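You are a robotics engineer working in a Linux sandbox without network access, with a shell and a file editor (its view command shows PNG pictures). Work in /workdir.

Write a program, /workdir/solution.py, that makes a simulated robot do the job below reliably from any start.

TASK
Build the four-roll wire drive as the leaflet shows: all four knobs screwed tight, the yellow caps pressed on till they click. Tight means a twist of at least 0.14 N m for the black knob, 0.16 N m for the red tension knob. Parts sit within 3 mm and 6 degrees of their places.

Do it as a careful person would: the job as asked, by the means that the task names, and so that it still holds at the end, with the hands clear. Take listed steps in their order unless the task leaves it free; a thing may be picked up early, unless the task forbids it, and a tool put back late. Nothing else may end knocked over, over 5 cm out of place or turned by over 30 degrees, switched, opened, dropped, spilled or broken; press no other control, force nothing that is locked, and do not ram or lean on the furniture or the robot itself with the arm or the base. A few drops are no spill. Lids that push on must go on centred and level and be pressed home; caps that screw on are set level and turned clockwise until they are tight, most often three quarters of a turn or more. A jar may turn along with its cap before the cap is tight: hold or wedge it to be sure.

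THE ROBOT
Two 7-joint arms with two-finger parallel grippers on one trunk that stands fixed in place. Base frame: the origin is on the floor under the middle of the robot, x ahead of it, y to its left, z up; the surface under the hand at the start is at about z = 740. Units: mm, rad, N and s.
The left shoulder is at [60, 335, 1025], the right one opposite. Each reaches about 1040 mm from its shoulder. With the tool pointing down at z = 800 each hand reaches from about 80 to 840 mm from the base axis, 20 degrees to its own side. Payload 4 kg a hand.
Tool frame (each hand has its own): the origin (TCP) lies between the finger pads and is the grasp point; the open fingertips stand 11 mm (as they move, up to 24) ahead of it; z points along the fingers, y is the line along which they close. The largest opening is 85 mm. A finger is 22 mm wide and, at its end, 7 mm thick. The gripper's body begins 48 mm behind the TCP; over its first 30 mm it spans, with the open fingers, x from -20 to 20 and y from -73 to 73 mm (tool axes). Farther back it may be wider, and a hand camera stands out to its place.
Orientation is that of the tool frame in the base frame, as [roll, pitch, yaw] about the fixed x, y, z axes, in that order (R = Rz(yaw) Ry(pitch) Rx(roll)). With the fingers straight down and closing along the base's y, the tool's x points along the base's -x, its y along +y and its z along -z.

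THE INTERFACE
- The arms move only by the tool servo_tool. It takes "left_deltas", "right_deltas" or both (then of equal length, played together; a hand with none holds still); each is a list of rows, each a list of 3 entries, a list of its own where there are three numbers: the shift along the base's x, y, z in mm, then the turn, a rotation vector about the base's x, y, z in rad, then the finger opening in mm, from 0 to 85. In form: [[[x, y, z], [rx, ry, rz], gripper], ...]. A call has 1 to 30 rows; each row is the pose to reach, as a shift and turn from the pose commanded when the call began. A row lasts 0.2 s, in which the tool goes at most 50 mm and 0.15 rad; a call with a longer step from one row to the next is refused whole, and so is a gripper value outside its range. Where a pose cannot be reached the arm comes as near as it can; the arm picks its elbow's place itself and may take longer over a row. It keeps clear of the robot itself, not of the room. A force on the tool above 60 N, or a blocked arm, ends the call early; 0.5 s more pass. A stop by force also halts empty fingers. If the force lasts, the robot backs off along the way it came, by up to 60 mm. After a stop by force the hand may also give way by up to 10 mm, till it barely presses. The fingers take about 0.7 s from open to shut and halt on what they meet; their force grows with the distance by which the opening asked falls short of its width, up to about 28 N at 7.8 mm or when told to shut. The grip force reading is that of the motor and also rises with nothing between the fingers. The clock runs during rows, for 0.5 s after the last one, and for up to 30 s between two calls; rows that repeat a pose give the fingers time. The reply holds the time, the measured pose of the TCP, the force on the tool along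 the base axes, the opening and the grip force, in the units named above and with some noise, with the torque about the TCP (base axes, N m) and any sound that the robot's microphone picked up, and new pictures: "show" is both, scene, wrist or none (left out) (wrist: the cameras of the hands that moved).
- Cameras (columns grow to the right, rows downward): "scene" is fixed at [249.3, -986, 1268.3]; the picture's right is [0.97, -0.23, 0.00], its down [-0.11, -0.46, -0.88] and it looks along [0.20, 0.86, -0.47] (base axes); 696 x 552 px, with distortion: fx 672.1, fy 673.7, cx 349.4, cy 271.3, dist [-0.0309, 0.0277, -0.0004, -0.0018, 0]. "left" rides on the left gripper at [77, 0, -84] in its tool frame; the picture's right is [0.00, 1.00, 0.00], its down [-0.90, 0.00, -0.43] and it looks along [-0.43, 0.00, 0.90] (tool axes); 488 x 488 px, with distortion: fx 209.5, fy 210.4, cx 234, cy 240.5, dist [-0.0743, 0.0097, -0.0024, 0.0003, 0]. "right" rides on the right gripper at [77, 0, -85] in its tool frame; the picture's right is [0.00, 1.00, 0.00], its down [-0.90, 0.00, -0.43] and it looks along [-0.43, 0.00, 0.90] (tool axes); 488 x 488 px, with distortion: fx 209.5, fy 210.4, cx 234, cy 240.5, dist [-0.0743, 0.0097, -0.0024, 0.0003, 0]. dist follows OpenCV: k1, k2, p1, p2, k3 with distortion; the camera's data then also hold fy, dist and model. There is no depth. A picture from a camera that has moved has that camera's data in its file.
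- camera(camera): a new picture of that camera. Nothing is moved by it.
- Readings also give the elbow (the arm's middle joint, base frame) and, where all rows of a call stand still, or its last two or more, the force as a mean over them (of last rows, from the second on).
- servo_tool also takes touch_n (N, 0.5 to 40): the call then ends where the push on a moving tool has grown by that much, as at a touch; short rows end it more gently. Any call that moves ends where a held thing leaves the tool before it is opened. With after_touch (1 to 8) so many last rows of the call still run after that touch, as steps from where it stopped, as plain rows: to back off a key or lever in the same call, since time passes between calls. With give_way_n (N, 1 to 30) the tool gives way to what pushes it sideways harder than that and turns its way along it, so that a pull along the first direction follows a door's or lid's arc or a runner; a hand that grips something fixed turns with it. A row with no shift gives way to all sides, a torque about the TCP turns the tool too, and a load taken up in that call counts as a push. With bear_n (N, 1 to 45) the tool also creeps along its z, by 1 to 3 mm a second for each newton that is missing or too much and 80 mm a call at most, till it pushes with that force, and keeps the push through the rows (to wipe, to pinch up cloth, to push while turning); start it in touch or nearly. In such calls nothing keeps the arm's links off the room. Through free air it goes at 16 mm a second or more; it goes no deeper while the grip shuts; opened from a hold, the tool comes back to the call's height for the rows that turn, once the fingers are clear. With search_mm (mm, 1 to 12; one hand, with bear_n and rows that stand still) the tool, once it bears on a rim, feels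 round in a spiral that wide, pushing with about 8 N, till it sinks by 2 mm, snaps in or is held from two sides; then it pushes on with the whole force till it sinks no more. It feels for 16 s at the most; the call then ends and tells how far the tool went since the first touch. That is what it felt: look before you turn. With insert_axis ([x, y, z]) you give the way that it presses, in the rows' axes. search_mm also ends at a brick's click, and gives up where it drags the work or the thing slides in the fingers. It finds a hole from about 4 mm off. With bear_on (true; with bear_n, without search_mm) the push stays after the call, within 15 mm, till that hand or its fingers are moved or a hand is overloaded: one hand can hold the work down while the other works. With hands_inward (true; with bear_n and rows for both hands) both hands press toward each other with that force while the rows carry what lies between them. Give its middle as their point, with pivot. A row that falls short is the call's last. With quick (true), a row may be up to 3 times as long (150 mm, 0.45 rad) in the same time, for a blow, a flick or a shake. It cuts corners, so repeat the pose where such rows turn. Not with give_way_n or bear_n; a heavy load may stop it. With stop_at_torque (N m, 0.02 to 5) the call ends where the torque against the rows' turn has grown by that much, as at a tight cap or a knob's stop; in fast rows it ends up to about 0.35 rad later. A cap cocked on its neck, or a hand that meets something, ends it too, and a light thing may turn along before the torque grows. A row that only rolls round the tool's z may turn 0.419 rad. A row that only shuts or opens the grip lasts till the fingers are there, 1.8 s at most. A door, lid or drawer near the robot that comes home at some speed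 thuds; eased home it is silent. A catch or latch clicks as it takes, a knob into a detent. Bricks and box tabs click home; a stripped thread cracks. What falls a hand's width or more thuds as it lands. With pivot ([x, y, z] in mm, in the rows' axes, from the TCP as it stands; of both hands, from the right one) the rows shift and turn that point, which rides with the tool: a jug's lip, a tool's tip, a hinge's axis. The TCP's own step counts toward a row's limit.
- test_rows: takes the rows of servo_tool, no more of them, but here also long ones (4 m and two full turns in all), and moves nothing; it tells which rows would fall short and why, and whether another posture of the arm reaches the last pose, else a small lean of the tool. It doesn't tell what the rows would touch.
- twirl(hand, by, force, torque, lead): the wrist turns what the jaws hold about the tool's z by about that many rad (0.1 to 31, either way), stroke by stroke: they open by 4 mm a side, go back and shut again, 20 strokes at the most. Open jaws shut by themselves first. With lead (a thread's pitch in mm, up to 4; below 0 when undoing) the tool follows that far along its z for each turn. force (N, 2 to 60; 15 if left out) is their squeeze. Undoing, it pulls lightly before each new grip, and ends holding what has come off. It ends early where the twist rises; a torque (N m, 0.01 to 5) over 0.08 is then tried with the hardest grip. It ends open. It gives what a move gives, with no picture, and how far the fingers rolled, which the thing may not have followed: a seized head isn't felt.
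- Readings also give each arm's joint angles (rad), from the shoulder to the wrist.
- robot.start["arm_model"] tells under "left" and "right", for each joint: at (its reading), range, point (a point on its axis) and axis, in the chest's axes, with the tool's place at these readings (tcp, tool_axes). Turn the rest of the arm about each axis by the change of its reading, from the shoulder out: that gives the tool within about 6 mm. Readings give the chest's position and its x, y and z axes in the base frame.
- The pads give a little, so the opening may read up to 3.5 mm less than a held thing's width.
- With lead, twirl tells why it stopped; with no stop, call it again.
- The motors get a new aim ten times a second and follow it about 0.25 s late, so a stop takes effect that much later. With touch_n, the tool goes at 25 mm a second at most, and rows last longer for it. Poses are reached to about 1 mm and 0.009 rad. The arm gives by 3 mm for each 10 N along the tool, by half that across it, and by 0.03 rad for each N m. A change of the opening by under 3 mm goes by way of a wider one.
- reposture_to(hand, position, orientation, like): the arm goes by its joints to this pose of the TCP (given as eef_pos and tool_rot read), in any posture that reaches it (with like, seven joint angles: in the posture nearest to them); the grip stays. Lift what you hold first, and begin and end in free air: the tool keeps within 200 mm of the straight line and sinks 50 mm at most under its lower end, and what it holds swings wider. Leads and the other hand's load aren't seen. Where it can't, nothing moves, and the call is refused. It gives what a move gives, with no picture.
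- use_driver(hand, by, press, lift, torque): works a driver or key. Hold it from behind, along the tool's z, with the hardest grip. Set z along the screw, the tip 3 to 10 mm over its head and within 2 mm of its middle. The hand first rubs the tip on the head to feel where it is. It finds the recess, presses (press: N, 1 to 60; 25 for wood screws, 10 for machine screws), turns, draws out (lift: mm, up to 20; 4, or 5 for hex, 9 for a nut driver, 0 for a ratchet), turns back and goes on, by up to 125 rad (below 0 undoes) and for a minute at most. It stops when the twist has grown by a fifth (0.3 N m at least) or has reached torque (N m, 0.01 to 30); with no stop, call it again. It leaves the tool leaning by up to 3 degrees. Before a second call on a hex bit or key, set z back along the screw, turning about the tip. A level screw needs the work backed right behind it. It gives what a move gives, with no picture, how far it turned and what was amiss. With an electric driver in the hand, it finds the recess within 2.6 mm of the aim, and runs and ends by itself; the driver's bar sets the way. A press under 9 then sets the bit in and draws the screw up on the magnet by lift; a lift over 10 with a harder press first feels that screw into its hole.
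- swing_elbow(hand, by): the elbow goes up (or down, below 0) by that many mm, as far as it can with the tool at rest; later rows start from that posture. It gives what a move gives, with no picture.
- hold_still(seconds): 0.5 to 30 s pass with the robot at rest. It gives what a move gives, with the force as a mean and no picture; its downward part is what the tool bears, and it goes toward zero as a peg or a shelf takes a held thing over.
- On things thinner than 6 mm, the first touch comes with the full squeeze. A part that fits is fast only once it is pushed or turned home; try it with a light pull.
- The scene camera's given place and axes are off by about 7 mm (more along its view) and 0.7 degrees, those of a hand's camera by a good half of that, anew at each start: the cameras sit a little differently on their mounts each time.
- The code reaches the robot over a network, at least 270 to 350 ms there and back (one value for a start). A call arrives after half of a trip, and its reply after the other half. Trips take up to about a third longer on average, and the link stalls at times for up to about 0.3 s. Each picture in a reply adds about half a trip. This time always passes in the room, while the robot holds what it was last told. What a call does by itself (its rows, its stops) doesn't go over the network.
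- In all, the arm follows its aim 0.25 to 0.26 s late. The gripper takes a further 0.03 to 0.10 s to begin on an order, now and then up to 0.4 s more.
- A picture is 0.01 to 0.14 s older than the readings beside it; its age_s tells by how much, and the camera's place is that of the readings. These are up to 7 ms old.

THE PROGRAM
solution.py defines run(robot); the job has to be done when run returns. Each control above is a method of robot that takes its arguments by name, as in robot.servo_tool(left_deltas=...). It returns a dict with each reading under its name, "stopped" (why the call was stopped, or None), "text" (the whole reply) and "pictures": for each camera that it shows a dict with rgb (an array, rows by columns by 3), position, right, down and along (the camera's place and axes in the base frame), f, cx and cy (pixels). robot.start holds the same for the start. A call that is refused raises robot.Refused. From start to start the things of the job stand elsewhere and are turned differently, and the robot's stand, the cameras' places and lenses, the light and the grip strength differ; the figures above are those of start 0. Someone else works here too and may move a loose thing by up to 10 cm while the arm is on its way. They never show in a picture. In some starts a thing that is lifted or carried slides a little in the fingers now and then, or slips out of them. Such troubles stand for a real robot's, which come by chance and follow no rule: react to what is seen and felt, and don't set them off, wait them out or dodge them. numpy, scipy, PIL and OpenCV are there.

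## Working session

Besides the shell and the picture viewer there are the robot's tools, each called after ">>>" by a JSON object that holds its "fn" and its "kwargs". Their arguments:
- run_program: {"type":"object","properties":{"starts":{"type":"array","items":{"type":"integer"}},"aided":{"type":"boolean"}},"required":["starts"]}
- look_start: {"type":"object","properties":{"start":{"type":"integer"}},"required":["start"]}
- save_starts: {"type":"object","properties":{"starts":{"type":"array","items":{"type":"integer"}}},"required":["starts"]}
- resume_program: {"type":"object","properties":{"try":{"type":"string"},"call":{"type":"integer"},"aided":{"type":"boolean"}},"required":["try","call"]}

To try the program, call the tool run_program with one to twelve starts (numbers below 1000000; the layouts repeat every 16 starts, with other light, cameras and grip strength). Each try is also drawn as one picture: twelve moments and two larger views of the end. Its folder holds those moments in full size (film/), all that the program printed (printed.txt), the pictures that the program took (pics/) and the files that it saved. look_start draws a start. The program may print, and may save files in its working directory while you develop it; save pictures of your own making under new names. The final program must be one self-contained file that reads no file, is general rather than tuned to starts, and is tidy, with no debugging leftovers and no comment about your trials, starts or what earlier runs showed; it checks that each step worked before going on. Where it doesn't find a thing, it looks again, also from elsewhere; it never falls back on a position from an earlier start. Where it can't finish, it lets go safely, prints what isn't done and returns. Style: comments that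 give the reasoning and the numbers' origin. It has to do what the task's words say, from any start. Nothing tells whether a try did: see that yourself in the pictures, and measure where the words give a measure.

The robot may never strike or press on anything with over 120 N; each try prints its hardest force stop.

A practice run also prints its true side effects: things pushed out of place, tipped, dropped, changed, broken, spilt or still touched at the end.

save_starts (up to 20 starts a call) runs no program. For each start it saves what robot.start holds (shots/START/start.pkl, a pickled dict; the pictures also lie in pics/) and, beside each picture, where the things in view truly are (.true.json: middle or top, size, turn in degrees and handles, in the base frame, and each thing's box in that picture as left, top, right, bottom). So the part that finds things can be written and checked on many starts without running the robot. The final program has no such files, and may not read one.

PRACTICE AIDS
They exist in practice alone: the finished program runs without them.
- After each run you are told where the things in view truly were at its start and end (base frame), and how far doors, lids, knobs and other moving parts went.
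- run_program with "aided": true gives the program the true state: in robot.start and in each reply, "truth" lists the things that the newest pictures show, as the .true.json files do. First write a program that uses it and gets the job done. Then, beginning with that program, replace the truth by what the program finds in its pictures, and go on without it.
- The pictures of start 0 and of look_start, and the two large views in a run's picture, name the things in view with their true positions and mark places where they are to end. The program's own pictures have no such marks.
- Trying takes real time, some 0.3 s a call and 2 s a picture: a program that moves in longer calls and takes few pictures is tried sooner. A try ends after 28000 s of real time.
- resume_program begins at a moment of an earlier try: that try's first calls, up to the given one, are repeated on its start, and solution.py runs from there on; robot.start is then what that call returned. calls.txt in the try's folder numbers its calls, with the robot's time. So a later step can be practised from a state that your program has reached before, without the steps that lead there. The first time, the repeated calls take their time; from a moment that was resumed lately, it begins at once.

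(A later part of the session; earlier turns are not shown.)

```bash
cd /workdir/dev; cat src/50_hand.py src/60_bench.py
```

```text
# ----------------------------------------------------------------- the arms

UPPER_ARM, FOREARM, WRIST = 420.8, 314.3, 309.5     # from robot.start["arm_model"]
ROW_SHIFT, ROW_TURN, ROW_ROLL = 45, 0.14, 0.41      # just inside servo_tool's limits
MAX_ROWS = 30
MAX_ROLL = 2.7      # the last joint's range, less what the elbow's swing may use up


def tool_axes(heading, lean=(0, 0, 0)):
    """Fingers down with the camera toward the heading, then turned by lean."""
    return turn(lean) @ turn(EZ * heading) @ np.diag([1.0, -1, -1])


def paced(way, stride=ROW_SHIFT):
    """A pose for each row along a way of (place, lean, heading); it starts and ends gently."""
    shifts, leans, rolls = (np.linalg.norm(part, axis=1)
                            for part in np.split(np.diff(way, axis=0), (3, 6), axis=1))
    rows = np.r_[0, np.cumsum(np.maximum(shifts / stride, (leans + rolls) / ROW_TURN))]
    count = int(np.ceil(rows[-1] + 1.5))
    steps = np.minimum(1, np.minimum(np.arange(1, count + 1) / 2, np.arange(count, 0, -1) / 3))
    times = np.cumsum(steps) / steps.sum() * rows[-1]
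    stops = np.column_stack([np.interp(times, rows, column) for column in np.transpose(way)])
    return [pose_at(stop) for stop in stops]


def pose_at(stop):
    return pose_of(stop[:3], tool_axes(stop[6], stop[3:6]))


@dataclass
class Load:
    """A part in the fingers."""
    part: Part
    handle: Handle
    grip: np.ndarray    # the tool's pose in the part's frame


class Hand:
    """One arm with its gripper and camera."""

    def __init__(self, robot, name):
        self.robot, self.name, self.reply = robot, name, robot.start
        self.side = 1 if name == "left" else -1
        self.shoulder = np.array([60, 332 * self.side, 1025.0])
        self.mount = np.eye(4)      # from the camera's given pose to its true one
        self.gain = np.ones(3)      # white balance
        self.bias = np.zeros(3)     # from the TCP's reading to where the camera's place puts it
        self.opening = WIDE_OPEN
        self.load = None
        self.clicked = False
        self.aim = self.pose        # rows count from the pose commanded last
        self.view = View(robot.start["pictures"][name], self)

    def reading(self, key):
        return np.array(self.reply[f"{self.name}_{key}"], float)

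    @property
    def pose(self):
        rot = Rotation.from_euler("xyz", self.reading("tool_rot")).as_matrix()
        return pose_of(self.reading("eef_pos") + self.bias, rot)

    @property
    def gap(self):
        return float(self.reading("finger_gap"))

    @property
    def roll(self):
        return self.stance(self.aim)[4]

    def stance(self, pose):
        """With the elbow up: the wrist's distance and bearing, and its three joints' angles."""
        wrist = apply(pose, -WRIST * EZ) - self.shoulder
        reach, bearing = norm(wrist), np.arctan2(wrist[1], wrist[0])
        corner = (FOREARM ** 2 + reach ** 2 - UPPER_ARM ** 2) / (2 * FOREARM * reach)
        pitch = np.arccos(wrist[2] / reach) + np.arccos(np.clip(corner, -1, 1))
        rot = (turn(EZ * bearing) @ turn(EY * pitch)).T @ pose[:3, :3]
        return (reach, bearing, np.arctan2(rot[1, 2], rot[0, 2]), angle_between(rot[:, 2], EZ),
                np.arctan2(rot[2, 1], rot[2, 0]))

    def strain(self, pose):
        """0 for an easy pose, more near a limit of the arm or near the trunk, inf beyond."""
        reach, _, swivel, bend, roll = self.stance(pose)
        wrist, camera = apply(pose, [-WRIST * EZ, CAMERA[:3, 3]])
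        spare = np.array([(reach - 275) / 40, (720 - reach) / 40, (1.7 - abs(swivel)) / 0.5,
                          (bend - 0.2) / 0.3, (1.98 - bend) / 0.25, (MAX_ROLL - abs(roll)) / 0.3,
                          (wrist[0] - 200) / 80, (camera[0] - 170) / 60])
        return np.inf if spare.min() < 0 else np.maximum(1 - spare, 0).sum()

    def span(self, start, end):
        """Two poses as (place, lean, heading), to turn the way which the last joint allows."""
        ends = []
        for pose in (start, end):
            _, bearing, _, _, roll = self.stance(pose)
            lean = swing(-EZ, pose[:3, 2])
            heading = bearing + roll + wrap(yaw_of(lean.T @ pose[:3, :3]) - bearing - roll)
            ends.append(np.r_[pose[:3, 3], rotvec_of(lean), heading])
        change = wrap(ends[1][6] - ends[0][6])
        if abs(change) < 0.3 and norm((end - start)[:3, 3]) < 100:
            ends[1][6] = ends[0][6] + change
        return np.array(ends)

    def line(self, start, end, stride=ROW_SHIFT):
        return paced(self.span(start, end), stride)

    def rows(self, path):
        rows, spin = [], np.zeros(3)
        for pose in path:
            short = rotvec_of(pose[:3, :3] @ self.aim[:3, :3].T)
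            long = short - 2 * np.pi * unit(short)
            spin = short if norm(short - spin) <= norm(long - spin) else long
            rows.append([(pose - self.aim)[:3, 3].tolist(), spin.tolist(), float(self.opening)])
        return {f"{self.name}_deltas": rows}

    def take(self, reply, aim):
        """Notes a reply, and keeps track of the pose that the robot is aiming at.

        A stop or a pose out of reach resets that aim. The arm follows it within
        about 1 mm and 0.009 rad, so whatever is off by more is an error of the aim.
        """
        self.reply = reply
        self.clicked |= "snap" in reply["text"]
        if self.name in reply.get("pictures", ()):
            self.view = View(reply["pictures"][self.name], self)
            bias = self.view.tool[:3, 3] - self.reading("eef_pos")
            aim, self.bias = moved(aim, bias - self.bias), bias
        off = np.r_[(self.pose - aim)[:3, 3], rotvec_of(self.pose[:3, :3] @ aim[:3, :3].T)]
        play = np.repeat([1.2, 0.009], 3)
        if reply["stopped"]:
            play *= (np.abs(off) < 2 * play) * ("measured one" not in reply["stopped"])
        off -= np.clip(off, -play, play)
        self.aim = moved(aim, off[:3], turn(off[3:]))

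    def follow(self, path, **options):
        return play({self: path}, **options)

    def move(self, goal, stride=ROW_SHIFT, **options):
        return self.follow(self.line(self.aim, goal, stride), **options)

    def lower(self, goal, push, stride=4):
        """Goes down to a goal, or till it pushes so hard (N). Gives the height that is left.

        A jolt can pass for a touch, so only a second touch at the same height counts.
        """
        left = (self.pose - goal)[2, 3]
        for _ in range(4):
            stopped = self.move(goal, stride, touch_n=push)
            before, left = left, (self.pose - goal)[2, 3]
            if not stopped or left < 2 or left > before - 1.5:
                break
        return left

    def holds(self):
        """Whether its load is still between the pads, which give by 3.5 mm at most."""
        return self.load is not None and self.gap > self.load.handle.width - 4

    def measure_grip(self):
        """Updates the load's place in the fingers from the last picture. False if that fails.

        The pads fix it along the closing line. Its height is known from the grip,
        better than one picture can tell it, unless it has clearly slid since.
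        """
        load, view = self.load, self.view
        kind, expected = load.part.kind, view.tool @ inverse(load.grip)
        spin = 0.01 if load.handle.headings else 0.3
        firm, slid = (judge(kind, fit(kind.solids, expected, [view], (2, 0.2, sink, 0.005, tip, spin),
                                      reaches, view.tool[:3, :3]), [view])
                      for sink, tip, reaches in ((0.3, 0.03, (5, 3, 2, 2)), (3, 0.1, (9, 7, 5, 3, 2, 2))))
        has_slid = any(apart(slid.pose, expected) > (2.5, 0.1)) and slid.edges > firm.edges + 0.08
        match = slid if has_slid else firm
        log('held', *[(np.r_[(view.tool[:3, :3].T @ (apply(m.pose, kind.middle) - apply(expected, kind.middle)))[::2], (view.tool[:3, :3].T @ rotvec_of(m.pose[:3, :3] @ expected[:3, :3].T))[1], m.edges]).round(2) for m in (firm, slid)], 'SLID' * int(has_slid), truth_near(apply(match.pose, kind.middle)))  # DEV
        note('held', kind=KINDS.index(kind), grip=load.grip, handle=kind.handles.index(load.handle))  # DEV
        if match.edges > 0.3:
            load.grip = inverse(match.pose) @ view.tool
        return match.edges > 0.3


def play(paths, show=None, **options):
    """Takes hands along their paths together. Gives the reason if that was stopped."""
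    length = max(map(len, paths.values()))
    for start in range(0, length, MAX_ROWS):
        steps = range(start, min(start + MAX_ROWS, length))
        pieces = {hand: [path[min(step, len(path) - 1)] for step in steps]
                  for hand, path in paths.items()}
        if show and steps.stop == length:
            options["show"] = show
        for hand, piece in pieces.items():
            options.update(hand.rows(piece))
        try:
            reply = hand.robot.servo_tool(**options)
        except hand.robot.Refused as refusal:
            raise Setback(f"a move was refused: {refusal}") from refusal
        for hand, piece in pieces.items():
            hand.take(reply, piece[-1])
        if reply["stopped"]:
            return reply["stopped"]
    return None


def check(stopped):
    if stopped:
        raise Setback(stopped.split(";")[0])


# ---------------------------------------------------------------- the bench

CELL = 2    # of the maps, which lie in the plate's frame
GRID = np.stack(np.meshgrid(np.arange(-320, 440, CELL), np.arange(-640, 680, CELL),
                            indexing="ij"), -1)
PLATE_BODY = block(PLATE_SIZE[0] + 4, PLATE_SIZE[1] + 4, -BOARD_DROP, 0, "blue", spacing=200)
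LEAFLET_SLOPE = 1.75    # two pictures show it leaning back by 30 degrees
LEAFLET_HEIGHT = 290
CLUTTER_HEIGHT = 80     # taken for all else that is larger than a part
ROAM = 14               # how far a part may be from the middle of its patch
RESTS = [turn(axis * QUARTER) for axis in (0 * EX, EX, EY, 2 * EX)]     # ways to lie


def find_plate(views):
    """The plate's rough pose from its blue top, or None if no view shows all of it."""
    z = BENCH_Z + BENCH_DROP
    found = []
    for view in views:
        r, g, b = cv2.split(cv2.GaussianBlur(np.float32(view.picture["rgb"]), (0, 0), 1) + 4)
        blue = largest((b > 1.28 * r) & (b > 1.05 * g) & (b > 50) & (view.clear > 0))
        if blue.any():
            pixels = np.argwhere(blue)[:, ::-1]
            middle, size, yaw = bounding_box(view.on_level(pixels, z)[:, :2])
            found.append((norm(size[::-1] - PLATE_SIZE), middle, wrap(yaw + QUARTER, np.pi)))
    misfit, middle, yaw = min(found, key=first, default=(np.inf, 0, 0))
    return pose_of((*middle, z), turn(EZ * yaw)) if misfit < 25 else None


def calibrate(hands, plate, views):
    """Sets each camera's white balance and mount, and gives the plate's exact pose."""
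    wood = apply(plate, lattice(np.arange(-170, 120, 20), np.r_[-350:-170:20, 190:370:20], (-BOARD_DROP,)))
    for hand in hands:
        colours = [sample(view.picture["rgb"], pixels)[view.sees(pixels)]
                   for view in views if view.hand is hand for pixels in [view.project(wood)]]
        hand.gain = WOOD / np.median(np.vstack(colours[-len(SURVEY):]), 0)
    near = [view for view in views if abs(view.eye[1] - plate[1, 3]) < 350]
    for solids, reaches in ((PLATE[:1], (14, 10, 7)), (PLATE, (5, 3, 2, 2))):
        plate = fit(solids, plate, near, (20, 20, 20, 0, 0, 0.1), reaches, hands=hands)
    return moved(plate, EZ * 0.4)       # its rounded edge makes it look that much lower


def bounding_box(points):
    """Middle, (length, width) and direction of the smallest rectangle round the points."""
    middle, size, degrees = cv2.minAreaRect(np.float32(points))
    return np.array(middle), np.sort(size)[::-1], np.radians(degrees) + QUARTER * (size[0] < size[1])


def largest(mask):
    """The largest connected piece of a mask."""
    labels, _ = ndimage.label(mask)
    return labels == 1 + np.bincount(labels.ravel(), minlength=2)[1:].argmax()


def spanned(mask):
    """The upright rectangle that a mask fills, gaps and stray cells aside."""
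    lines = []
    for axis in (1, 0):
        counts = mask.sum(axis)
        lines.append(largest(counts > 0.15 * counts.max()))
    return np.outer(*lines)


def grounded(kind, pose, level):
    """The pose, raised or lowered till the part touches a level."""
    return moved(pose, EZ * (level - apply(pose, kind.points)[:, 2].min()))


def leans(pose):
    return np.abs(pose[2, :3]).max() < 1 - 1e-6


def cells(points):
    index = np.round((np.asarray(points)[..., :2] - GRID[0, 0]) / CELL).astype(int)
    return tuple(np.moveaxis(np.clip(index, 0, np.array(GRID.shape[:2]) - 1), -1, 0))


class Bench:
    """The plate's pose, maps of the heights round it, and the parts."""

    def __init__(self, plate, views):
        self.plate, self.to_plate = plate, inverse(plate)
        self.screens = [(PLATE_BODY, plate)]
        self.loose, self.fitted = [], []
        looks, seen = self.from_above(views)
        self.board = spanned(looks["wood"] > 0.5)
        self.corners = GRID[self.board].min(0) - CELL / 2, GRID[self.board].max(0) + CELL / 2
        on_plate = np.all(np.abs(GRID) <= np.array(PLATE_SIZE) / 2, -1)
        self.ground = np.select([on_plate, self.board], [0.0, -BOARD_DROP], -BENCH_DROP)
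        self.fixed = self.ground.copy()
        self.stamp(self.fixed, PLATE, plate)
        top = np.maximum.accumulate(spanned(looks["bench"] > 0.5))  # its far edge is out of sight
        top = ndimage.binary_erosion(top, iterations=2)
        self.add_obstacles(top & seen & (looks["green"] < 0.5) & (self.beyond(GRID).max(2) > 6))
        self.open = top & ~ndimage.binary_dilation(on_plate | (self.fixed > self.ground))

    def from_above(self, views):
        """Maps of each surface just over the board, and of where they are known.

        Every part on the board or on the bench cuts that level, so all views
        agree on its foot there, while its top smears out. Steep views count most.
        """
        local = np.dstack([GRID, np.full(GRID.shape[:2], 2 - BOARD_DROP)])
        points = apply(self.plate, local)
        total, weights = 0, 1e-6
        for view in views:
            pixels = view.project(points)
            steep = unit(view.eye - points)[..., 2]
            seen = view.sees(pixels) & (steep > 0.55)
            seen[seen] = PLATE_BODY.entry(apply(self.to_plate, view.eye), local[seen]) > 1
            weight = np.float32(seen * steep ** 4)
            total = total + weight * [sample(layer, pixels) for layer in view.layers]
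            weights = weights + weight
        return dict(zip(SURFACES, total / (255 * weights))), weights > 0.4

    def add_obstacles(self, covered):
        """Enters all that is wider than a part: the leaflet behind the plate, and clutter."""
        wide = ndimage.maximum_filter(ndimage.minimum_filter(covered, 60 // CELL), 60 // CELL)
        whole = ndimage.binary_propagation(wide, mask=ndimage.binary_opening(covered, iterations=3))
        leaflet = ndimage.binary_propagation(largest(wide & (np.abs(GRID[..., 1]) < 150)), mask=whole)
        clutter = ndimage.binary_propagation(whole & ~leaflet, mask=ndimage.binary_opening(covered))
        self.fixed[ndimage.binary_dilation(clutter, iterations=3)] = CLUTTER_HEIGHT - BENCH_DROP
        if not leaflet.any():
            return
        # Medians find the line of its foot even where a part lies against it.
        columns = np.flatnonzero(leaflet.any(0))
        x, y = GRID[leaflet.argmax(0)[columns], columns].T
        step = len(columns) // 4
        slope = np.median((x[step:] - x[:-step]) / (y[step:] - y[:-step]))
        behind = (GRID @ (1, -slope) - np.median(x - slope * y)) / np.hypot(1, slope)
        sideways = GRID @ unit((slope, 1))
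        foot = sideways[leaflet & (behind > 4) & (behind < 20)]
        under = np.maximum(foot.min() - sideways, sideways - foot.max()) < 4 + 0.1 * behind
        sheet = np.minimum(2 - BOARD_DROP + LEAFLET_SLOPE * behind, LEAFLET_HEIGHT - BENCH_DROP)
        self.fixed[under] = np.maximum(self.fixed, sheet)[under]
        self.foot = slope, np.median(x - slope * y), foot.min(), foot.max()  # DEV

    def stamp(self, heights, solids, pose):
        """Raises a map to the top of a shape."""
        for solid in solids:
            corners = apply(self.to_plate @ pose, solid.corners)
            outline = cv2.convexHull(np.int32(np.transpose(cells(corners)[::-1])))
            left, top, width, height = cv2.boundingRect(outline)
            window = heights[top:top + height, left:left + width]
            inside = cv2.fillConvexPoly(np.zeros(window.shape, np.uint8), outline - (left, top), 1) > 0
            window[inside] = np.maximum(window[inside], corners[:, 2].max())

    def patches(self, views):
        """The feet of the things that lie about, each as its cells and their mean looks."""
        looks, seen = self.from_above(views)
        covered = ndimage.binary_fill_holes((looks["bench"] < 0.35) & seen & self.open) & self.open
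        labels, count = ndimage.label(ndimage.binary_opening(covered))
        masks = (labels == label for label in range(1, count + 1))
        return [(GRID[mask], {surface: look[mask].mean() for surface, look in looks.items()})
                for mask in masks if mask.sum() * CELL ** 2 > 50]

    def backdrop(self, view, pixels):
        """Which pixels look at the open bench, and not at the floor, the plate or the leaflet."""
        hits = view.on_level(pixels, self.plate[2, 3] - BENCH_DROP)
        return self.open[cells(apply(self.to_plate, hits))]

    def best_views(self, views, point, count):
        """The nearest views that show a point."""
        def shows(view):
            near = point + lattice((-8, 8), (-8, 8), (0,))
            hidden = PLATE_BODY.entry(apply(self.to_plate, view.eye), apply(self.to_plate, near)) < 1
            return view.sees(view.project(near)).all() and not hidden.any()
        return sorted(filter(shows, views), key=lambda view: norm(view.eye - point))[:count]

    def beyond(self, points):
        """How far points in the plate's frame lie beyond each of the board's four edges."""
        low, high = self.corners
        return np.concatenate([points[..., :2] - high, low - points[..., :2]], -1)

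    def supported(self, kind, pose):
        """Whether a part can lie so, if the board's edges are known to 3 mm."""
        local = apply(self.to_plate @ pose, kind.points)
        beyond, height = self.beyond(local).max(1), local[:, 2] + BOARD_DROP
        if np.any((beyond < -3) & (height < -2)):
            return False
        if leans(pose):
            return np.any((beyond < 3) & (height < 2))
        return height.min() < -2 or beyond.mean() < 3

    def rests(self, kind, pose):
        """The ways to lie near a level pose: on the board, on the bench, or across the edge."""
        middle = apply(self.to_plate @ pose, kind.middle)
        near = apply(self.to_plate @ pose, kind.points)[::8, None, :2] + ROAM * circle(4)
        levels = self.plate[2, 3] + np.unique(np.minimum(self.ground[cells(near)], -BOARD_DROP))
        found = [grounded(kind, pose, level) for level in levels]
        if len(levels) > 1:
            hinge = (EY, -EX, -EY, EX)[self.beyond(middle).argmax()]
            length = np.ptp(apply(pose, kind.points) @ np.cross(hinge, EZ))
            for share in (0.5, 0.9):    # of its length that reaches beyond the edge
                rot = turn(hinge * np.arctan2(BENCH_DROP - BOARD_DROP, share * length))
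                found.append(grounded(kind, turned_about(pose, apply(pose, kind.middle), rot), levels[0]))
        return found

    def guesses(self, kind, patch):
        """The different ways in which a part of this kind could cover a patch."""
        middle, size, yaw = bounding_box(patch)
        probes = lattice(*[(-1, 0, 1)] * 3).T
        shape = kind.solids[:1] if kind.two_sided else kind.solids
        tried = []
        for rest, eighth in itertools.product(RESTS, range(8)):
            rot = turn(EZ * eighth * np.pi / 4) @ rest
            extent = np.ptp(kind.points @ rot.T, axis=0)
            sides = np.ptp(kind.points @ rest.T, axis=0)[:2]
            smear = 0.2 * extent[2]     # a tall part's top adds to its patch, and so do shadows
            if np.any(np.abs(extent[:2] + smear - size) > 11 + smear + 0.2 * extent[:2]):
                continue
            if eighth % 2 and sides.max() > 1.3 * sides.min():  # the patch shows its direction
                continue
            pose = pose_of(-rot @ kind.middle, rot)
            form = np.hstack([(apply(pose, solid.corners) @ probes).max(0) for solid in shape]
                             + [rot[:, 2] * (not kind.two_sided)])
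            if not any(np.allclose(form, other, atol=0.9) for other in tried):
                tried.append(form)
                yield self.plate @ pose_of((*middle, 0), turn(EZ * yaw)) @ pose

    def settle(self, kind, pose, views, reaches, may_lean=False):
        """The Match of a part that rests near a pose, on the same level."""
        level = apply(pose, kind.points)[:, 2].min()
        if may_lean:
            pose = fit(kind.solids, pose, views, (8, 8, 2, 0.2, 0.2, 0.4), reaches, screens=self.screens)
            pose, reaches = grounded(kind, pose, level), reaches[-1:]
        pose = fit(kind.solids, pose, views, (8, 8, 0, 0, 0, 0.4), reaches, screens=self.screens)
        match = judge(kind, pose, views, self.screens, self.backdrop)
        # The freedom to lean always makes for a slightly better fit, so it has to earn its place.
        doubt = 0.06 * leans(pose) + 0.15 * (not self.supported(kind, pose))
        return replace(match, merit=match.merit * (1 - doubt))

    def identify(self, patch, views, kinds):
        """The part that explains a patch best, or None."""
        steps = np.arange(-ROAM, ROAM + 1, 2)
        rivals = [self.settle(kind, slide(kind.solids, rest, views, lattice(steps, steps, (0,)), self.screens), views, (3,))
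                  for kind in kinds for pose in self.guesses(kind, patch) for rest in self.rests(kind, pose)]
        rivals = [self.settle(rival.kind, rival.pose, views, (4, 3, 2), leans(rival.pose))
                  for rival in sorted(rivals)[-6:]]
        rivals += [self.settle(rival.kind, rival.pose, views, (4, 3, 2, 2), may_lean=True)
                   for rival in sorted(rivals)[-2:]]
        self.rivals = sorted(rivals)[::-1]  # DEV
        best = max(rivals, default=None)
        self.best = best  # DEV
        return Part(best.kind, best.pose, views) if best and best.good else None

    def missing(self):
        """The kinds of which fewer parts are known than the kit has."""
        return [kind for kind in KINDS
                if sum(part.kind is kind for part in self.fitted + self.loose) < len(kind.seats)]

    def take_stock(self, views):
        """Finds the loose parts anew."""
        self.loose = []
        wanted = self.missing()
        for patch, looks in self.patches(views):
            kinds = [kind for kind in wanted if any(
                looks[solid.colour] > 0.35 for solid in kind.solids if solid.colour not in ("hole", "pin"))]
            middle = apply(self.plate, (*patch.mean(0), 10 - BOARD_DROP))
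            part = self.identify(patch, self.best_views(views, middle, 4), kinds)
            if part and all(norm(part.middle - other.middle) > 10 for other in self.loose):
                self.loose.append(part)

    def review(self, part, view):
        """Measures a loose part again in a close view. False if it is no longer there.

        One view tells little about height, so that comes from all views together.
        """
        patch = apply(self.to_plate @ part.pose, part.kind.points)[:, :2]
        found = self.identify(patch, [view] + part.views[:3], [part.kind])
        if not found:
            return False
        match = self.settle(part.kind, found.pose, [view], (5, 3, 2))
        self.best = match  # DEV
        if not match.good or apart(match.pose, found.pose)[0] > 3:
            return False
        part.pose, part.views = match.pose, found.views
        return True

    def rise(self, part, views):
        """How far a part stands over the seat at its pose; inf if the views do not show it there."""
        kind = part.kind
        screens = [(solid, self.plate) for solid in PLATE[1:]]
        screens += [(solid, other.pose) for other in self.fitted if other is not part
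                    for solid in other.kind.solids if solid.colour != "hole"]
        spread = (0.1, 0.1, 5, 0, 0, 0 if kind.period else 0.3)
        pose = fit(kind.solids, part.pose, views, spread, (5, 3, 2, 2), screens=screens)
        self.best = judge(kind, pose, views, screens)  # DEV
        return (pose - part.pose)[2, 3] if judge(kind, pose, views, screens).good else np.inf
```

```bash
cd /workdir/dev; cat src/70_plan.py src/80_job.py
```

```text
# ----------------------------------------------------------------- planning

HOVER = 50              # over a grip, for the last look: the fingers then clear the tallest part
TURNS = np.arange(24) * np.pi / 12
RIGHTING = np.radians([-60, 30])    # leans that share a quarter turn and keep the camera off the bench
REGRIP = 80             # the cost of setting a part down and gripping it again
WOUND_UP = 2.45         # the last joint's angle when a knob is set on, so that it can turn far


@dataclass(order=True)
class Move:
    """A way to grip a part, and where to take it."""
    cost: float         # about the rows that it takes, with more for each risk
    hand: Hand = field(compare=False)
    load: Load = field(compare=False)
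    grasp: np.ndarray = field(compare=False)    # the tool's pose when it grips
    opening: float = field(compare=False)
    release: np.ndarray = field(compare=False, default=None)    # and when it lets go
    direct: bool = field(compare=False, default=False)          # that is at the seat

    @property
    def hover(self):
        return moved(self.grasp, way_out(self.grasp) * HOVER)


def way_out(tool):
    """The direction nearest to upward in which the pads can slide off a part."""
    return unit(EZ - tool[2, 1] * tool[:3, 1])


def grip_on(handle, heading, lean):
    """The tool's pose in a part's frame, leaned about the line along which the pads close."""
    rot = turn(EZ * heading) @ tool_axes(0, EY * lean)
    tip = np.r_[handle.at, np.mean(handle.band)] + rot[:, 2] * np.ptp(handle.band) / 2
    tip[2] = max(tip[2], handle.floor + 2 + PAD_WIDTH / 2 * abs(np.sin(lean)))
    return pose_of(tip - rot[:, 2] * fingertip(handle.width), rot)


def overlap(handle, grip):
    """Along how many mm the pads touch a handle."""
    x, _, z = apply(inverse(grip), lattice(*np.c_[handle.at,], np.arange(*handle.band, 0.5))).T
    return 0.5 * np.sum((np.abs(x) < PAD_WIDTH / 2) & (z < fingertip(handle.width)))


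class Planner:
    """Finds grips, places and ways among what stands on the bench, one part aside."""

    def __init__(self, bench, aside=None):
        self.bench, self.heights, self.widened = bench, bench.fixed.copy(), {}
        for part in bench.loose + bench.fitted:
            if part is not aside:
                bench.stamp(self.heights, part.kind.solids, part.pose)

    def lift(self, pose, points, margin):
        """How far points at a pose must rise to clear all that is within margin of them."""
        if margin not in self.widened:
            shape = cv2.getStructuringElement(cv2.MORPH_ELLIPSE, (2 * margin // CELL + 1,) * 2)
            self.widened[margin] = cv2.dilate(np.float32(self.heights), shape)
        local = apply(self.bench.to_plate @ pose, points)
        return (self.widened[margin][cells(local)] - local[:, 2]).max()

    def route(self, hand, goal):
        """Poses that go straight up, over everything and straight down to the goal."""
        points = hand_points(round(max(hand.opening, hand.gap)))
        if hand.load:
            points = np.vstack([points, apply(inverse(hand.load.grip), hand.load.part.kind.points)])
        ends = hand.span(hand.aim, goal)
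        way = np.linspace(*ends, 40)
        # A part may have been moved since it was seen, so allow for the tallest anywhere.
        floor = self.bench.plate[2, 3] - BOARD_DROP + HOVER
        for stop in way:
            pose = pose_at(stop)
            wrist = apply(pose, -WRIST * EZ) - hand.shoulder    # the elbow folds to 275 mm at most
            folded = np.sqrt(280 ** 2 - norm(wrist[:2]) ** 2) - wrist[2] if norm(wrist) < 280 else 0
            stop[2] += max(0, folded, self.lift(pose, points, 20) + 12,
                           floor - apply(pose, points)[:, 2].min())
        for _ in range(500):    # like a string pulled taut over the obstacles
            way[1:-1, 2] = np.maximum(way[1:-1, 2], (way[:-2, 2] + way[2:, 2]) / 2)
        rise, fall = (paced(leg, 35) if abs(leg[1][2] - leg[0][2]) > 8 else [pose_at(leg[1])]
                      for leg in ([ends[0], way[0]], [way[-1], ends[1]]))
        return rise + paced(way) + fall

    def room(self, pose, handle, tool):
        """The best way to make room for the fingers near a tool pose: (cost, grasp, opening).

        They may open less, pass closer, stand to one side or stay higher up.
        """
        best, out = (np.inf, tool, 0), way_out(tool)
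        for cost, spare, margin, aside in ((0, 12, 6, 0), (10, 10, 2, 0), (20, 10, 2, 4), (20, 10, 2, -4),
                                           (25, 6, 2, 0), (40, 6, 2, 8), (40, 6, 2, -8)):
            opening = round(handle.width + spare)
            points = np.vstack([hand_points(opening), hand_points(round(handle.width))])
            grasp = tool @ pose_of(EX * aside)
            lift = 2 + max(self.lift(moved(grasp, out * way), points, margin) for way in (0, 25, HOVER))
            grasp = moved(grasp, out * max(lift, 0) / out[2])
            touching = overlap(handle, inverse(pose) @ grasp)
            if touching >= 4:
                best = min(best, (cost + 300 / touching, grasp, opening), key=first)
            if lift <= 0:
                break
        return best

    def grips(self, part, hands, leans):
        """The moves, as yet without a place to go, that grip a part where it lies."""
        kind, poses, found = part.kind, [part.pose], []
        if kind.two_sided and tilt_of(part.pose) > 1:
            poses.append(part.pose @ pose_of(2 * kind.middle, turn(EY * np.pi)))
        for pose, (rank, handle), lean in itertools.product(poses, enumerate(kind.handles), leans):
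            x, y, _ = pose[:3, :3].T @ (EZ if 0.05 < tilt_of(pose) < np.pi - 0.05 else EX)
            for heading in handle.headings or np.arctan2(y, x) + TURNS:
                tool = pose @ grip_on(handle, heading, lean)
                if tool[2, 2] > -0.45 or lean and abs(tool[2, 1]) > 0.2:
                    continue
                risk, grasp, opening = self.room(pose, handle, tool)
                for hand in hands:
                    cost = risk + 25 * rank + 20 * (hand.strain(grasp) + 1 + grasp[2, 2])
                    if cost < np.inf:
                        load = Load(part, handle, inverse(pose) @ grasp)
                        found.append(Move(cost + rows_between(hand, hand.aim, grasp), hand, load, grasp, opening))
        return sorted(found)

    def direct(self, grips, seat):
        """The moves that take a part straight to its seat."""
        for move in grips:
            hand, kind, grip = move.hand, move.load.part.kind, move.load.grip
            x, y, _ = seat[:3, 3] - hand.shoulder
            wound_up = np.arctan2(y, x) + WOUND_UP - yaw_of(seat)
            for heading in kind.headings or (wound_up,):
                spin = heading + yaw_of(self.bench.plate) - yaw_of(seat @ grip)
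                if kind.period:
                    if abs(wrap(spin, kind.period)) > 0.15:
                        continue
                    spin -= wrap(spin, kind.period)
                release = moved(seat, rot=turn(EZ * spin)) @ grip
                cost = 20 * hand.strain(moved(release, EZ * HOVER)) + 20 * hand.strain(release)
                if cost < np.inf:
                    cost += move.cost + rows_between(hand, move.grasp, release)
                    yield replace(move, cost=cost, release=release, direct=True)

    def spots(self, kind, near):
        """Free places on the board for a part, nearest first."""
        free = ndimage.distance_transform_edt(self.heights == -BOARD_DROP) * CELL
        needed = np.linalg.norm(kind.points - kind.middle, axis=1).max() + 8
        places, free = GRID[::15, ::15].reshape(-1, 2), free[::15, ::15].ravel()
        places = apply(self.bench.plate, np.c_[places, np.full(len(places), -BOARD_DROP)])
        costs = np.linalg.norm(places - near, axis=1) - 8 * np.minimum(free - needed, 30)
        return [places[i] for i in np.argsort(costs) if free[i] >= needed]

    def releases(self, move, spot, tilts):
        """The moves that set a gripped part down on a spot, tilted about the closing line."""
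        hand, load = move.hand, move.load
        x, y, _ = load.grip[:3, 1]
        found = []
        for tilt, yaw in itertools.product(tilts, TURNS[::2]):
            rot = turn(EZ * yaw) @ turn(EY * tilt) @ turn(EZ * np.arctan2(x, y))
            foot = EZ * (load.part.kind.points @ rot[2]).min() + rot @ load.part.kind.middle * (1, 1, 0)
            release = pose_of(spot - foot, rot) @ load.grip
            strain = hand.strain(release) if release[2, 2] < -0.35 else np.inf
            if strain < np.inf:
                fall = max(0, self.lift(release, hand_points(move.opening), 8) + 1)
                if fall < (6 if tilt else 2):       # what is laid down cannot topple
                    cost = 20 * (strain + 1 + release[2, 2]) + rows_between(hand, move.grasp, release)
                    found.append(replace(move, cost=move.cost + cost, release=moved(release, EZ * fall)))
        return sorted(found)

    def layings(self, grips, spots, hands):
        """The moves that lay a part on its side so that the next one can stand it up."""
        for spot, move in itertools.product(spots, grips):
            for found in self.releases(move, spot, (QUARTER, -QUARTER)):
                laid = Part(move.load.part.kind, found.release @ inverse(move.load.grip))
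                for onward in self.grips(laid, hands, RIGHTING)[:1]:
                    yield replace(found, cost=found.cost + onward.cost + REGRIP)

    def plan(self, part, seat, hands, failed):
        """The next move for a part: to its seat, else upright to a spot from which that works.

        A part that stands on its head is laid on its side first, since the hand
        cannot lean by much more than 60 degrees over the bench.
        """
        def untried(grips):
            return sorted(replace(move, cost=move.cost + 100 * sum(
                hand is move.hand and all(apart(grasp, move.grasp) < (10, 0.4))
                for hand, grasp in failed)) for move in grips)

        def serves(spot):
            return any(max(hand.strain(pose_of(place + EZ * 60, tool_axes(0)))
                           for place in (spot - EZ * 40, seat[:3, 3])) < 0.8 for hand in hands)

        best = min(self.direct(untried(self.grips(part, hands, TURNS[:1])), seat), default=None)
        if best and best.cost < 200:
            return best
        grips = untried(self.grips(part, hands, TURNS))
        spots = self.spots(part.kind, (part.middle + seat[:3, 3]) / 2)
        options = [replace(best, cost=best.cost - REGRIP)] if best else []
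        standing = [move for move in grips if move.load.grip[2, 2] < -0.35][:8]
        options += itertools.islice((found for spot in filter(serves, spots) for move in standing
                                     for found in self.releases(move, spot, (0,))[:1]), 16)
        if not options or min(options).cost > 200:
            options += itertools.islice(self.layings([move for move in grips if abs(move.load.grip[2, 2]) < 0.9][:40], spots, hands), 24)
        if options:
            return min(options)
        raise Setback("there is no room to grip it")

    def put_aside(self, hand):
        """The move that sets a hand's load down nearby, upright if the grip allows."""
        move = Move(0, hand, hand.load, hand.aim, round(hand.gap) + 8)
        for spot in self.spots(hand.load.part.kind, hand.aim[:3, 3]):
            for found in self.releases(move, spot, np.arange(4) * QUARTER):
                return found
        raise Setback("there is no room to set it down")


def rows_between(hand, start, end):
    change = np.abs(np.diff(hand.span(start, end), axis=0))[0]
    return max(norm(change[:3]) / ROW_SHIFT, (norm(change[3:6]) + change[6]) / ROW_TURN)


# ------------------------------------------------------------------ the job

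# Where the left camera looks from, counted from the plate's middle: place, heading and lean.
# The right one mirrors it. Slanted views from several sides fix the cameras' mounts.
CLOSE_UPS = [((-120, 190, 200), -2.6, (0, -0.35, 0)), ((0, 130, 190), -1.57, (-0.5, 0, 0))]
SURVEY = [((x, y, 260), 0, (0, 0, 0)) for x, y in ((-120, 150), (120, 150), (120, 380), (-120, 380))]
TURNED_SURVEY = [((x, y, 260), 1.2, (0, 0, 0)) for x, y in ((-150, 480), (90, 480), (90, 230), (-150, 230))]
PARKED = (260, 600, 1000)   # the left hand's place while the right one works
MAX_TRIES = 12              # for one part; turning it over and passing it across take up to three

PITCH = 1                   # of the knobs' M6 threads,
THREAD = 6                  # which take hold this far over the seat
FIRST_STROKE = 4.0          # rad, the most that one call can turn about an axis beside the TCP
FLAT = np.pi / 3            # from one side of the black knob to the next
MAX_STROKES = 14            # about nine are needed


class Builder:
    """Carries out the steps and checks each."""

    def __init__(self, robot):
        self.hands = [Hand(robot, name) for name in ("left", "right")]
        self.bench = None
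        self.shifts = itertools.cycle(40 * np.c_[circle(5), np.zeros(5)] + 30 * EX)

    def tour(self, middle, stops):
        """The views of both hands from a list of stops."""
        views = []
        for eye, heading, lean in stops:
            paths = {}
            for hand in self.hands:
                mirror = np.array([1, hand.side, 1])
                rot = tool_axes(hand.side * heading, hand.side * mirror * lean)
                goal = pose_of(middle + mirror * eye - rot @ CAMERA[:3, 3], rot)
                hand.opening = WIDE_OPEN
                path = Planner(self.bench).route(hand, goal) if self.bench else hand.line(hand.aim, goal)
                paths[hand] = path + [goal]
            check(play(paths, show="wrist"))
            views += [hand.view for hand in self.hands]
        return views

    def find_work(self):
        """Finds the plate, calibrates both cameras on it and finds the parts."""
        views = [hand.view for hand in self.hands]
        plate = find_plate(views)
        if plate is None:
            plate = find_plate(self.tour(np.array([450, 0, 900]), SURVEY))
        if plate is None:
            raise Setback("the base plate is not in sight")
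        views += self.tour(plate[:3, 3], CLOSE_UPS + SURVEY)
        self.bench = Bench(calibrate(self.hands, plate, views), views[2:])
        self.bench.take_stock(views[2:])
        note('bench', plate=self.bench.plate, cams=[(h.mount, h.gain) for h in self.hands], loose=[(KINDS.index(p.kind), p.pose) for p in self.bench.loose])  # DEV
        log('stock', len(self.bench.loose), [k.name for k in self.bench.missing()])  # DEV

    def search(self):
        """Looks over the whole bench again, each time from other places."""
        middle, views = self.bench.plate[:3, 3] + next(self.shifts), []
        for stops in (SURVEY, TURNED_SURVEY):
            views += self.tour(middle, stops)
            self.bench.take_stock(views)
            log('stock', len(self.bench.loose + self.bench.fitted), [k.name for k in self.bench.missing()])  # DEV
            if not self.bench.missing():
                break

    def parking(self, hand):
        goal = pose_of(np.multiply(PARKED, (1, hand.side, 1)), tool_axes(0))
        return {} if norm((goal - hand.aim)[:3, 3]) < 10 else {hand: Planner(self.bench).route(hand, goal)}

    def travel(self, hand, goal, **options):
        """Takes a hand to a goal, while the other one gets out of its way."""
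        paths = self.parking(next(other for other in self.hands if other is not hand))
        path = Planner(self.bench).route(hand, goal) + [goal]
        head_start = max((max(len(other) - len(path), 4) for other in paths.values()), default=0)
        check(play({**paths, hand: [hand.aim] * head_start + path}, **options))
        if any(apart(hand.pose, goal) > (3, 0.03)):
            check(hand.move(goal, **options))
        if any(apart(hand.pose, goal) > (5, 0.05)):
            raise Setback("the arm fell short")

    def pick(self, part, seat, failed):
        """Looks at a part from close by and grips it. Gives the move."""
        move = Planner(self.bench, part).plan(part, seat, self.hands, failed)
        for _ in range(4):
            hand = move.hand
            hand.opening = move.opening
            log('plan', hand.name, round(move.cost), move.direct, 'part', part.middle.round(1), round(tilt_of(part.pose), 2), 'to', move.release[:3, 3].round(), np.round(hand.stance(move.grasp), 2), np.round(hand.stance(move.release), 2))  # DEV
            failed.append((hand, move.grasp))       # until it has worked
            self.travel(hand, move.hover, show="wrist")
            failed.pop()
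            if not self.bench.review(part, hand.view):
                raise Setback("it is no longer where it was seen")
            log('seen', part.middle.round(1), round(tilt_of(part.pose), 2), 'score %.2f %.2f' % (self.bench.best.colour, self.bench.best.edges), truth_near(part.middle))  # DEV
            move = Planner(self.bench, part).plan(part, seat, self.hands, failed)
            if move.hand is hand and all(apart(move.hover, hand.aim) < (25, 0.6)):
                break
        else:
            raise Setback("the views of it do not agree")
        failed.append((hand, move.grasp))
        hand.opening = move.opening
        if any(apart(move.hover, hand.aim) > (3, 0.05)):
            check(hand.move(move.hover))
        if hand.lower(move.grasp, 12, stride=10) > 3:
            raise Setback("the fingers met something on their way down")
        hand.opening = 0
        check(hand.follow([hand.aim]))
        if abs(hand.gap - move.load.handle.width) > 3:
            raise Setback("the fingers did not close on it as they should")
        failed.pop()
        x, _, z = apply(inverse(move.grasp), hand.pose[:3, 3])      # the pads centre it along y
        hand.load = replace(move.load, grip=move.load.grip @ pose_of((x, 0, z)))
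        self.bench.loose.remove(part)
        return move

    def carry(self, move, height):
        """Takes the part to a height over its place and sees how it sits in the fingers.

        Gives the tool's pose at which the part is in that place.
        """
        hand, load = move.hand, move.hand.load
        target, grip = move.release @ inverse(move.load.grip), load.grip
        self.travel(hand, moved(target @ grip, EZ * height), show="wrist")
        if not hand.holds():
            raise Setback("it slipped out of the fingers")
        if not hand.measure_grip() and move.direct:
            raise Setback("it sits askew in the fingers")
        if not load.part.kind.period:       # a round part need not be turned back
            target = target @ pose_of(rot=turn(EZ * yaw_of(grip @ inverse(load.grip))))
        return target @ load.grip

    def let_go(self, hand):
        """Opens the fingers, draws them off the part and takes a picture."""
        hand.load, hand.opening = None, min(hand.gap + 8, WIDE_OPEN)
        away = moved(hand.aim, way_out(hand.aim) * 40)
        hand.follow([hand.aim] + hand.line(hand.aim, away, 25) + [away], show="wrist")

    def set_down(self, move):
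        """Puts the held part on the board."""
        hand, load = move.hand, move.hand.load
        hand.lower(self.carry(move, 20), 5)
        part = Part(load.part.kind, hand.pose @ inverse(load.grip))
        self.let_go(hand)
        if self.bench.review(part, hand.view):
            self.bench.loose.append(part)
        log('down', part.middle.round(1), round(tilt_of(part.pose), 2), truth_near(part.middle))  # DEV

    def insert(self, hand, goal, short):
        """Lowers the held part onto its pin or into its socket, to so far short of the goal."""
        entry = hand.load.part.kind.entry
        check(hand.move(at_height(goal, min(goal[2, 3] + entry + 4, hand.aim[2, 3]))))
        goal = moved(goal, EZ * short)
        for _ in range(3):
            # Aiming 1 mm deeper makes up for the arm's play.
            if hand.lower(at_height(hand.aim, goal[2, 3] - 1), 7) > 3.5 and hand.holds():
                hand.follow([hand.aim] * 3, bear_n=9, search_mm=5)      # it stands on a rim
            if not hand.holds():
                raise Setback("it slipped out of the fingers")
            left = (hand.pose - goal)[2, 3]
            log('left', left.round(1))  # DEV
            if left < 2.5:
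                return
        if short + left > entry - 4:    # else it is on its pin, and can be pressed home
            raise Setback("it does not go onto its seat")

    def assemble(self, move, seat):
        """Fits the held part on its seat."""
        hand, load = move.hand, move.hand.load
        kind = load.part.kind
        goal = self.carry(move, kind.entry + 10)
        hand.clicked = False
        self.insert(hand, goal, THREAD if kind.twist else kind.drop)
        if kind.clicks and not hand.clicked:
            hand.follow([hand.aim] * 5, bear_n=15)      # about the most that the pads pass on
        if kind.twist:
            axis = (hand.aim @ inverse(load.grip))[:3, 3]
            check(hand.follow([turned_about(hand.aim, axis, turn(-EZ * angle))
                               for angle in np.linspace(0, FIRST_STROKE, MAX_ROWS)], bear_n=6))
            hand.load = None
            self.screw(hand, kind, seat)
        yaw = 0 if kind.period else yaw_of(inverse(seat) @ hand.pose @ inverse(load.grip))
        part = Part(kind, seat @ pose_of(rot=turn(EZ * yaw)))
        self.let_go(hand)
        note('placed', kind=KINDS.index(kind), pose=part.pose)  # DEV
        log('placed rise %.1f' % self.bench.rise(part, [hand.view]), '%.2f %.2f' % (self.bench.best.colour, self.bench.best.edges), truth_near(part.middle))  # DEV
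        if abs(self.bench.rise(part, [hand.view])) > 2.5 or kind.clicks and not hand.clicked:
            self.press_home(hand, part)
        self.bench.fitted.append(part)

    def press_home(self, hand, part):
        """Presses on a part with the fingertips, and feels whether its top is where it belongs."""
        kind = part.kind
        top = kind.handles[0].band[1]
        hand.opening = 14 if kind.entry > top else 0        # astride a pin that comes through
        tip = apply(part.pose, (*kind.handles[-1].at, top + fingertip(hand.opening)))
        goal = pose_of(tip, tool_axes(yaw_of(self.bench.plate)))
        self.travel(hand, moved(goal, EZ * (kind.entry + 10)))
        left = hand.lower(moved(goal, -EZ * 10), 20) - 10   # the arm gives by 7 mm at that push
        log('PRESS', round(left, 1))  # DEV
        hand.move(moved(goal, EZ * HOVER), 25)
        if abs(left) > 2:
            raise Setback("it is not down on its seat")

    def screw(self, hand, kind, seat):
        """Turns a knob that is on its thread clockwise, stroke by stroke, until it is tight."""
        handle = kind.handles[0]
        centre, height = (seat @ grip_on(handle, 0, 0))[:3, 3], THREAD - 1

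        def roll(opening, angle, sink=0, **options):
            hand.opening = opening
            path = [pose_of(centre + EZ * (height - share * sink),
                            tool_axes(yaw_of(hand.aim) + share * angle))
                    for share in np.linspace(0, 1, int(np.ceil(abs(angle) / ROW_ROLL)) + 1)]
            return hand.follow([hand.aim] + path, **options)

        def wind_up(limit):     # by whole flats, so that the pads meet two of them again
            check(roll(handle.width + 8, (limit - hand.roll) // FLAT * FLAT))

        for _ in range(MAX_STROKES):
            wind_up(MAX_ROLL)
            angle = hand.roll + 2.5 * FLAT
            sink = min(height, PITCH * angle / (2 * np.pi))
            # A light grip, about 12 N, cannot harm the thread while a fast stroke comes to a stop.
            stopped = roll(handle.width - 4.5, -angle, sink, stop_at_torque=0.1)
            height -= sink
            if stopped:
                wind_up(FLAT)
                if self.tighten(hand, kind.twist):
                    return
        raise Setback("it does not get tight")

    def tighten(self, hand, needed):
        """Turns on in small steps with the hardest grip. True if the twist reached what is needed.

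        The twist is read at rest. It grows by about 0.02 N m a step, and one
        reading is good to 0.025 N m, so several are averaged. With a weak grip
        the pads begin to slip at about 0.21 N m.
        """
        hand.opening, twists = 0, []
        hand.follow([hand.aim])
        for step in range(16):
            hand.follow([moved(hand.aim, rot=turn(-EZ * 0.05))])
            twists.append(hand.reading("wrist_torque")[2])
            log('twists', np.round(twists, 2)) if step == 15 or step >= 2 and np.mean(twists[-3:]) > needed + 0.08 or step == 5 and np.mean(twists) < 0.04 else None  # DEV
            if step >= 2 and np.mean(twists[-3:]) > needed + 0.08:
                return True
            if step == 5 and np.mean(twists) < 0.04:    # it still runs free
                return False
        return np.convolve(twists, np.full(5, 0.2)).max() > needed + 0.02

    def free_hands(self):
        """Brings both hands into free air, empty. What they hold is set down on the board."""
        for hand in self.hands:
            if hand.holds():
                self.set_down(Planner(self.bench).put_aside(hand))
            elif hand.load or hand.aim[2, 3] < self.bench.plate[2, 3] + 100:
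                self.let_go(hand)

    def install(self, kind, seat):
        """Fits a part of this kind on a seat. After a setback it starts over from a new survey."""
        failed, upset = [], False
        for _ in range(MAX_TRIES):
            log('=====', kind.name, seat[:3, 3].round(1))  # DEV
            try:
                if upset or kind in self.bench.missing():
                    self.free_hands()
                    self.search()
                upset = False
                parts = [part for part in self.bench.loose if part.kind is kind]
                if not parts:
                    raise Setback("none is in sight")
                move = self.pick(max(parts, key=lambda part: part.middle[1]), seat, failed)
                if move.direct:
                    return self.assemble(move, seat)
                self.set_down(move)
            except Setback as setback:
                print(f"{kind.name}: {setback}")
                log('SETBACK', setback)  # DEV
                upset = True
        raise Setback(f"the {kind.name} could not be fitted")


def run(robot):
    builder = Builder(robot)
    builder.find_work()
    for kind in KINDS:
        for seat in kind.seats:
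            builder.install(kind, builder.bench.plate @ seat)
    views = builder.tour(builder.bench.plate[:3, 3], CLOSE_UPS[::-1])
    note('final')  # DEV
    log('final', [(round(builder.bench.rise(part, views), 1), round(builder.bench.best.colour, 2), round(builder.bench.best.edges, 2)) for part in builder.bench.fitted])  # DEV
```

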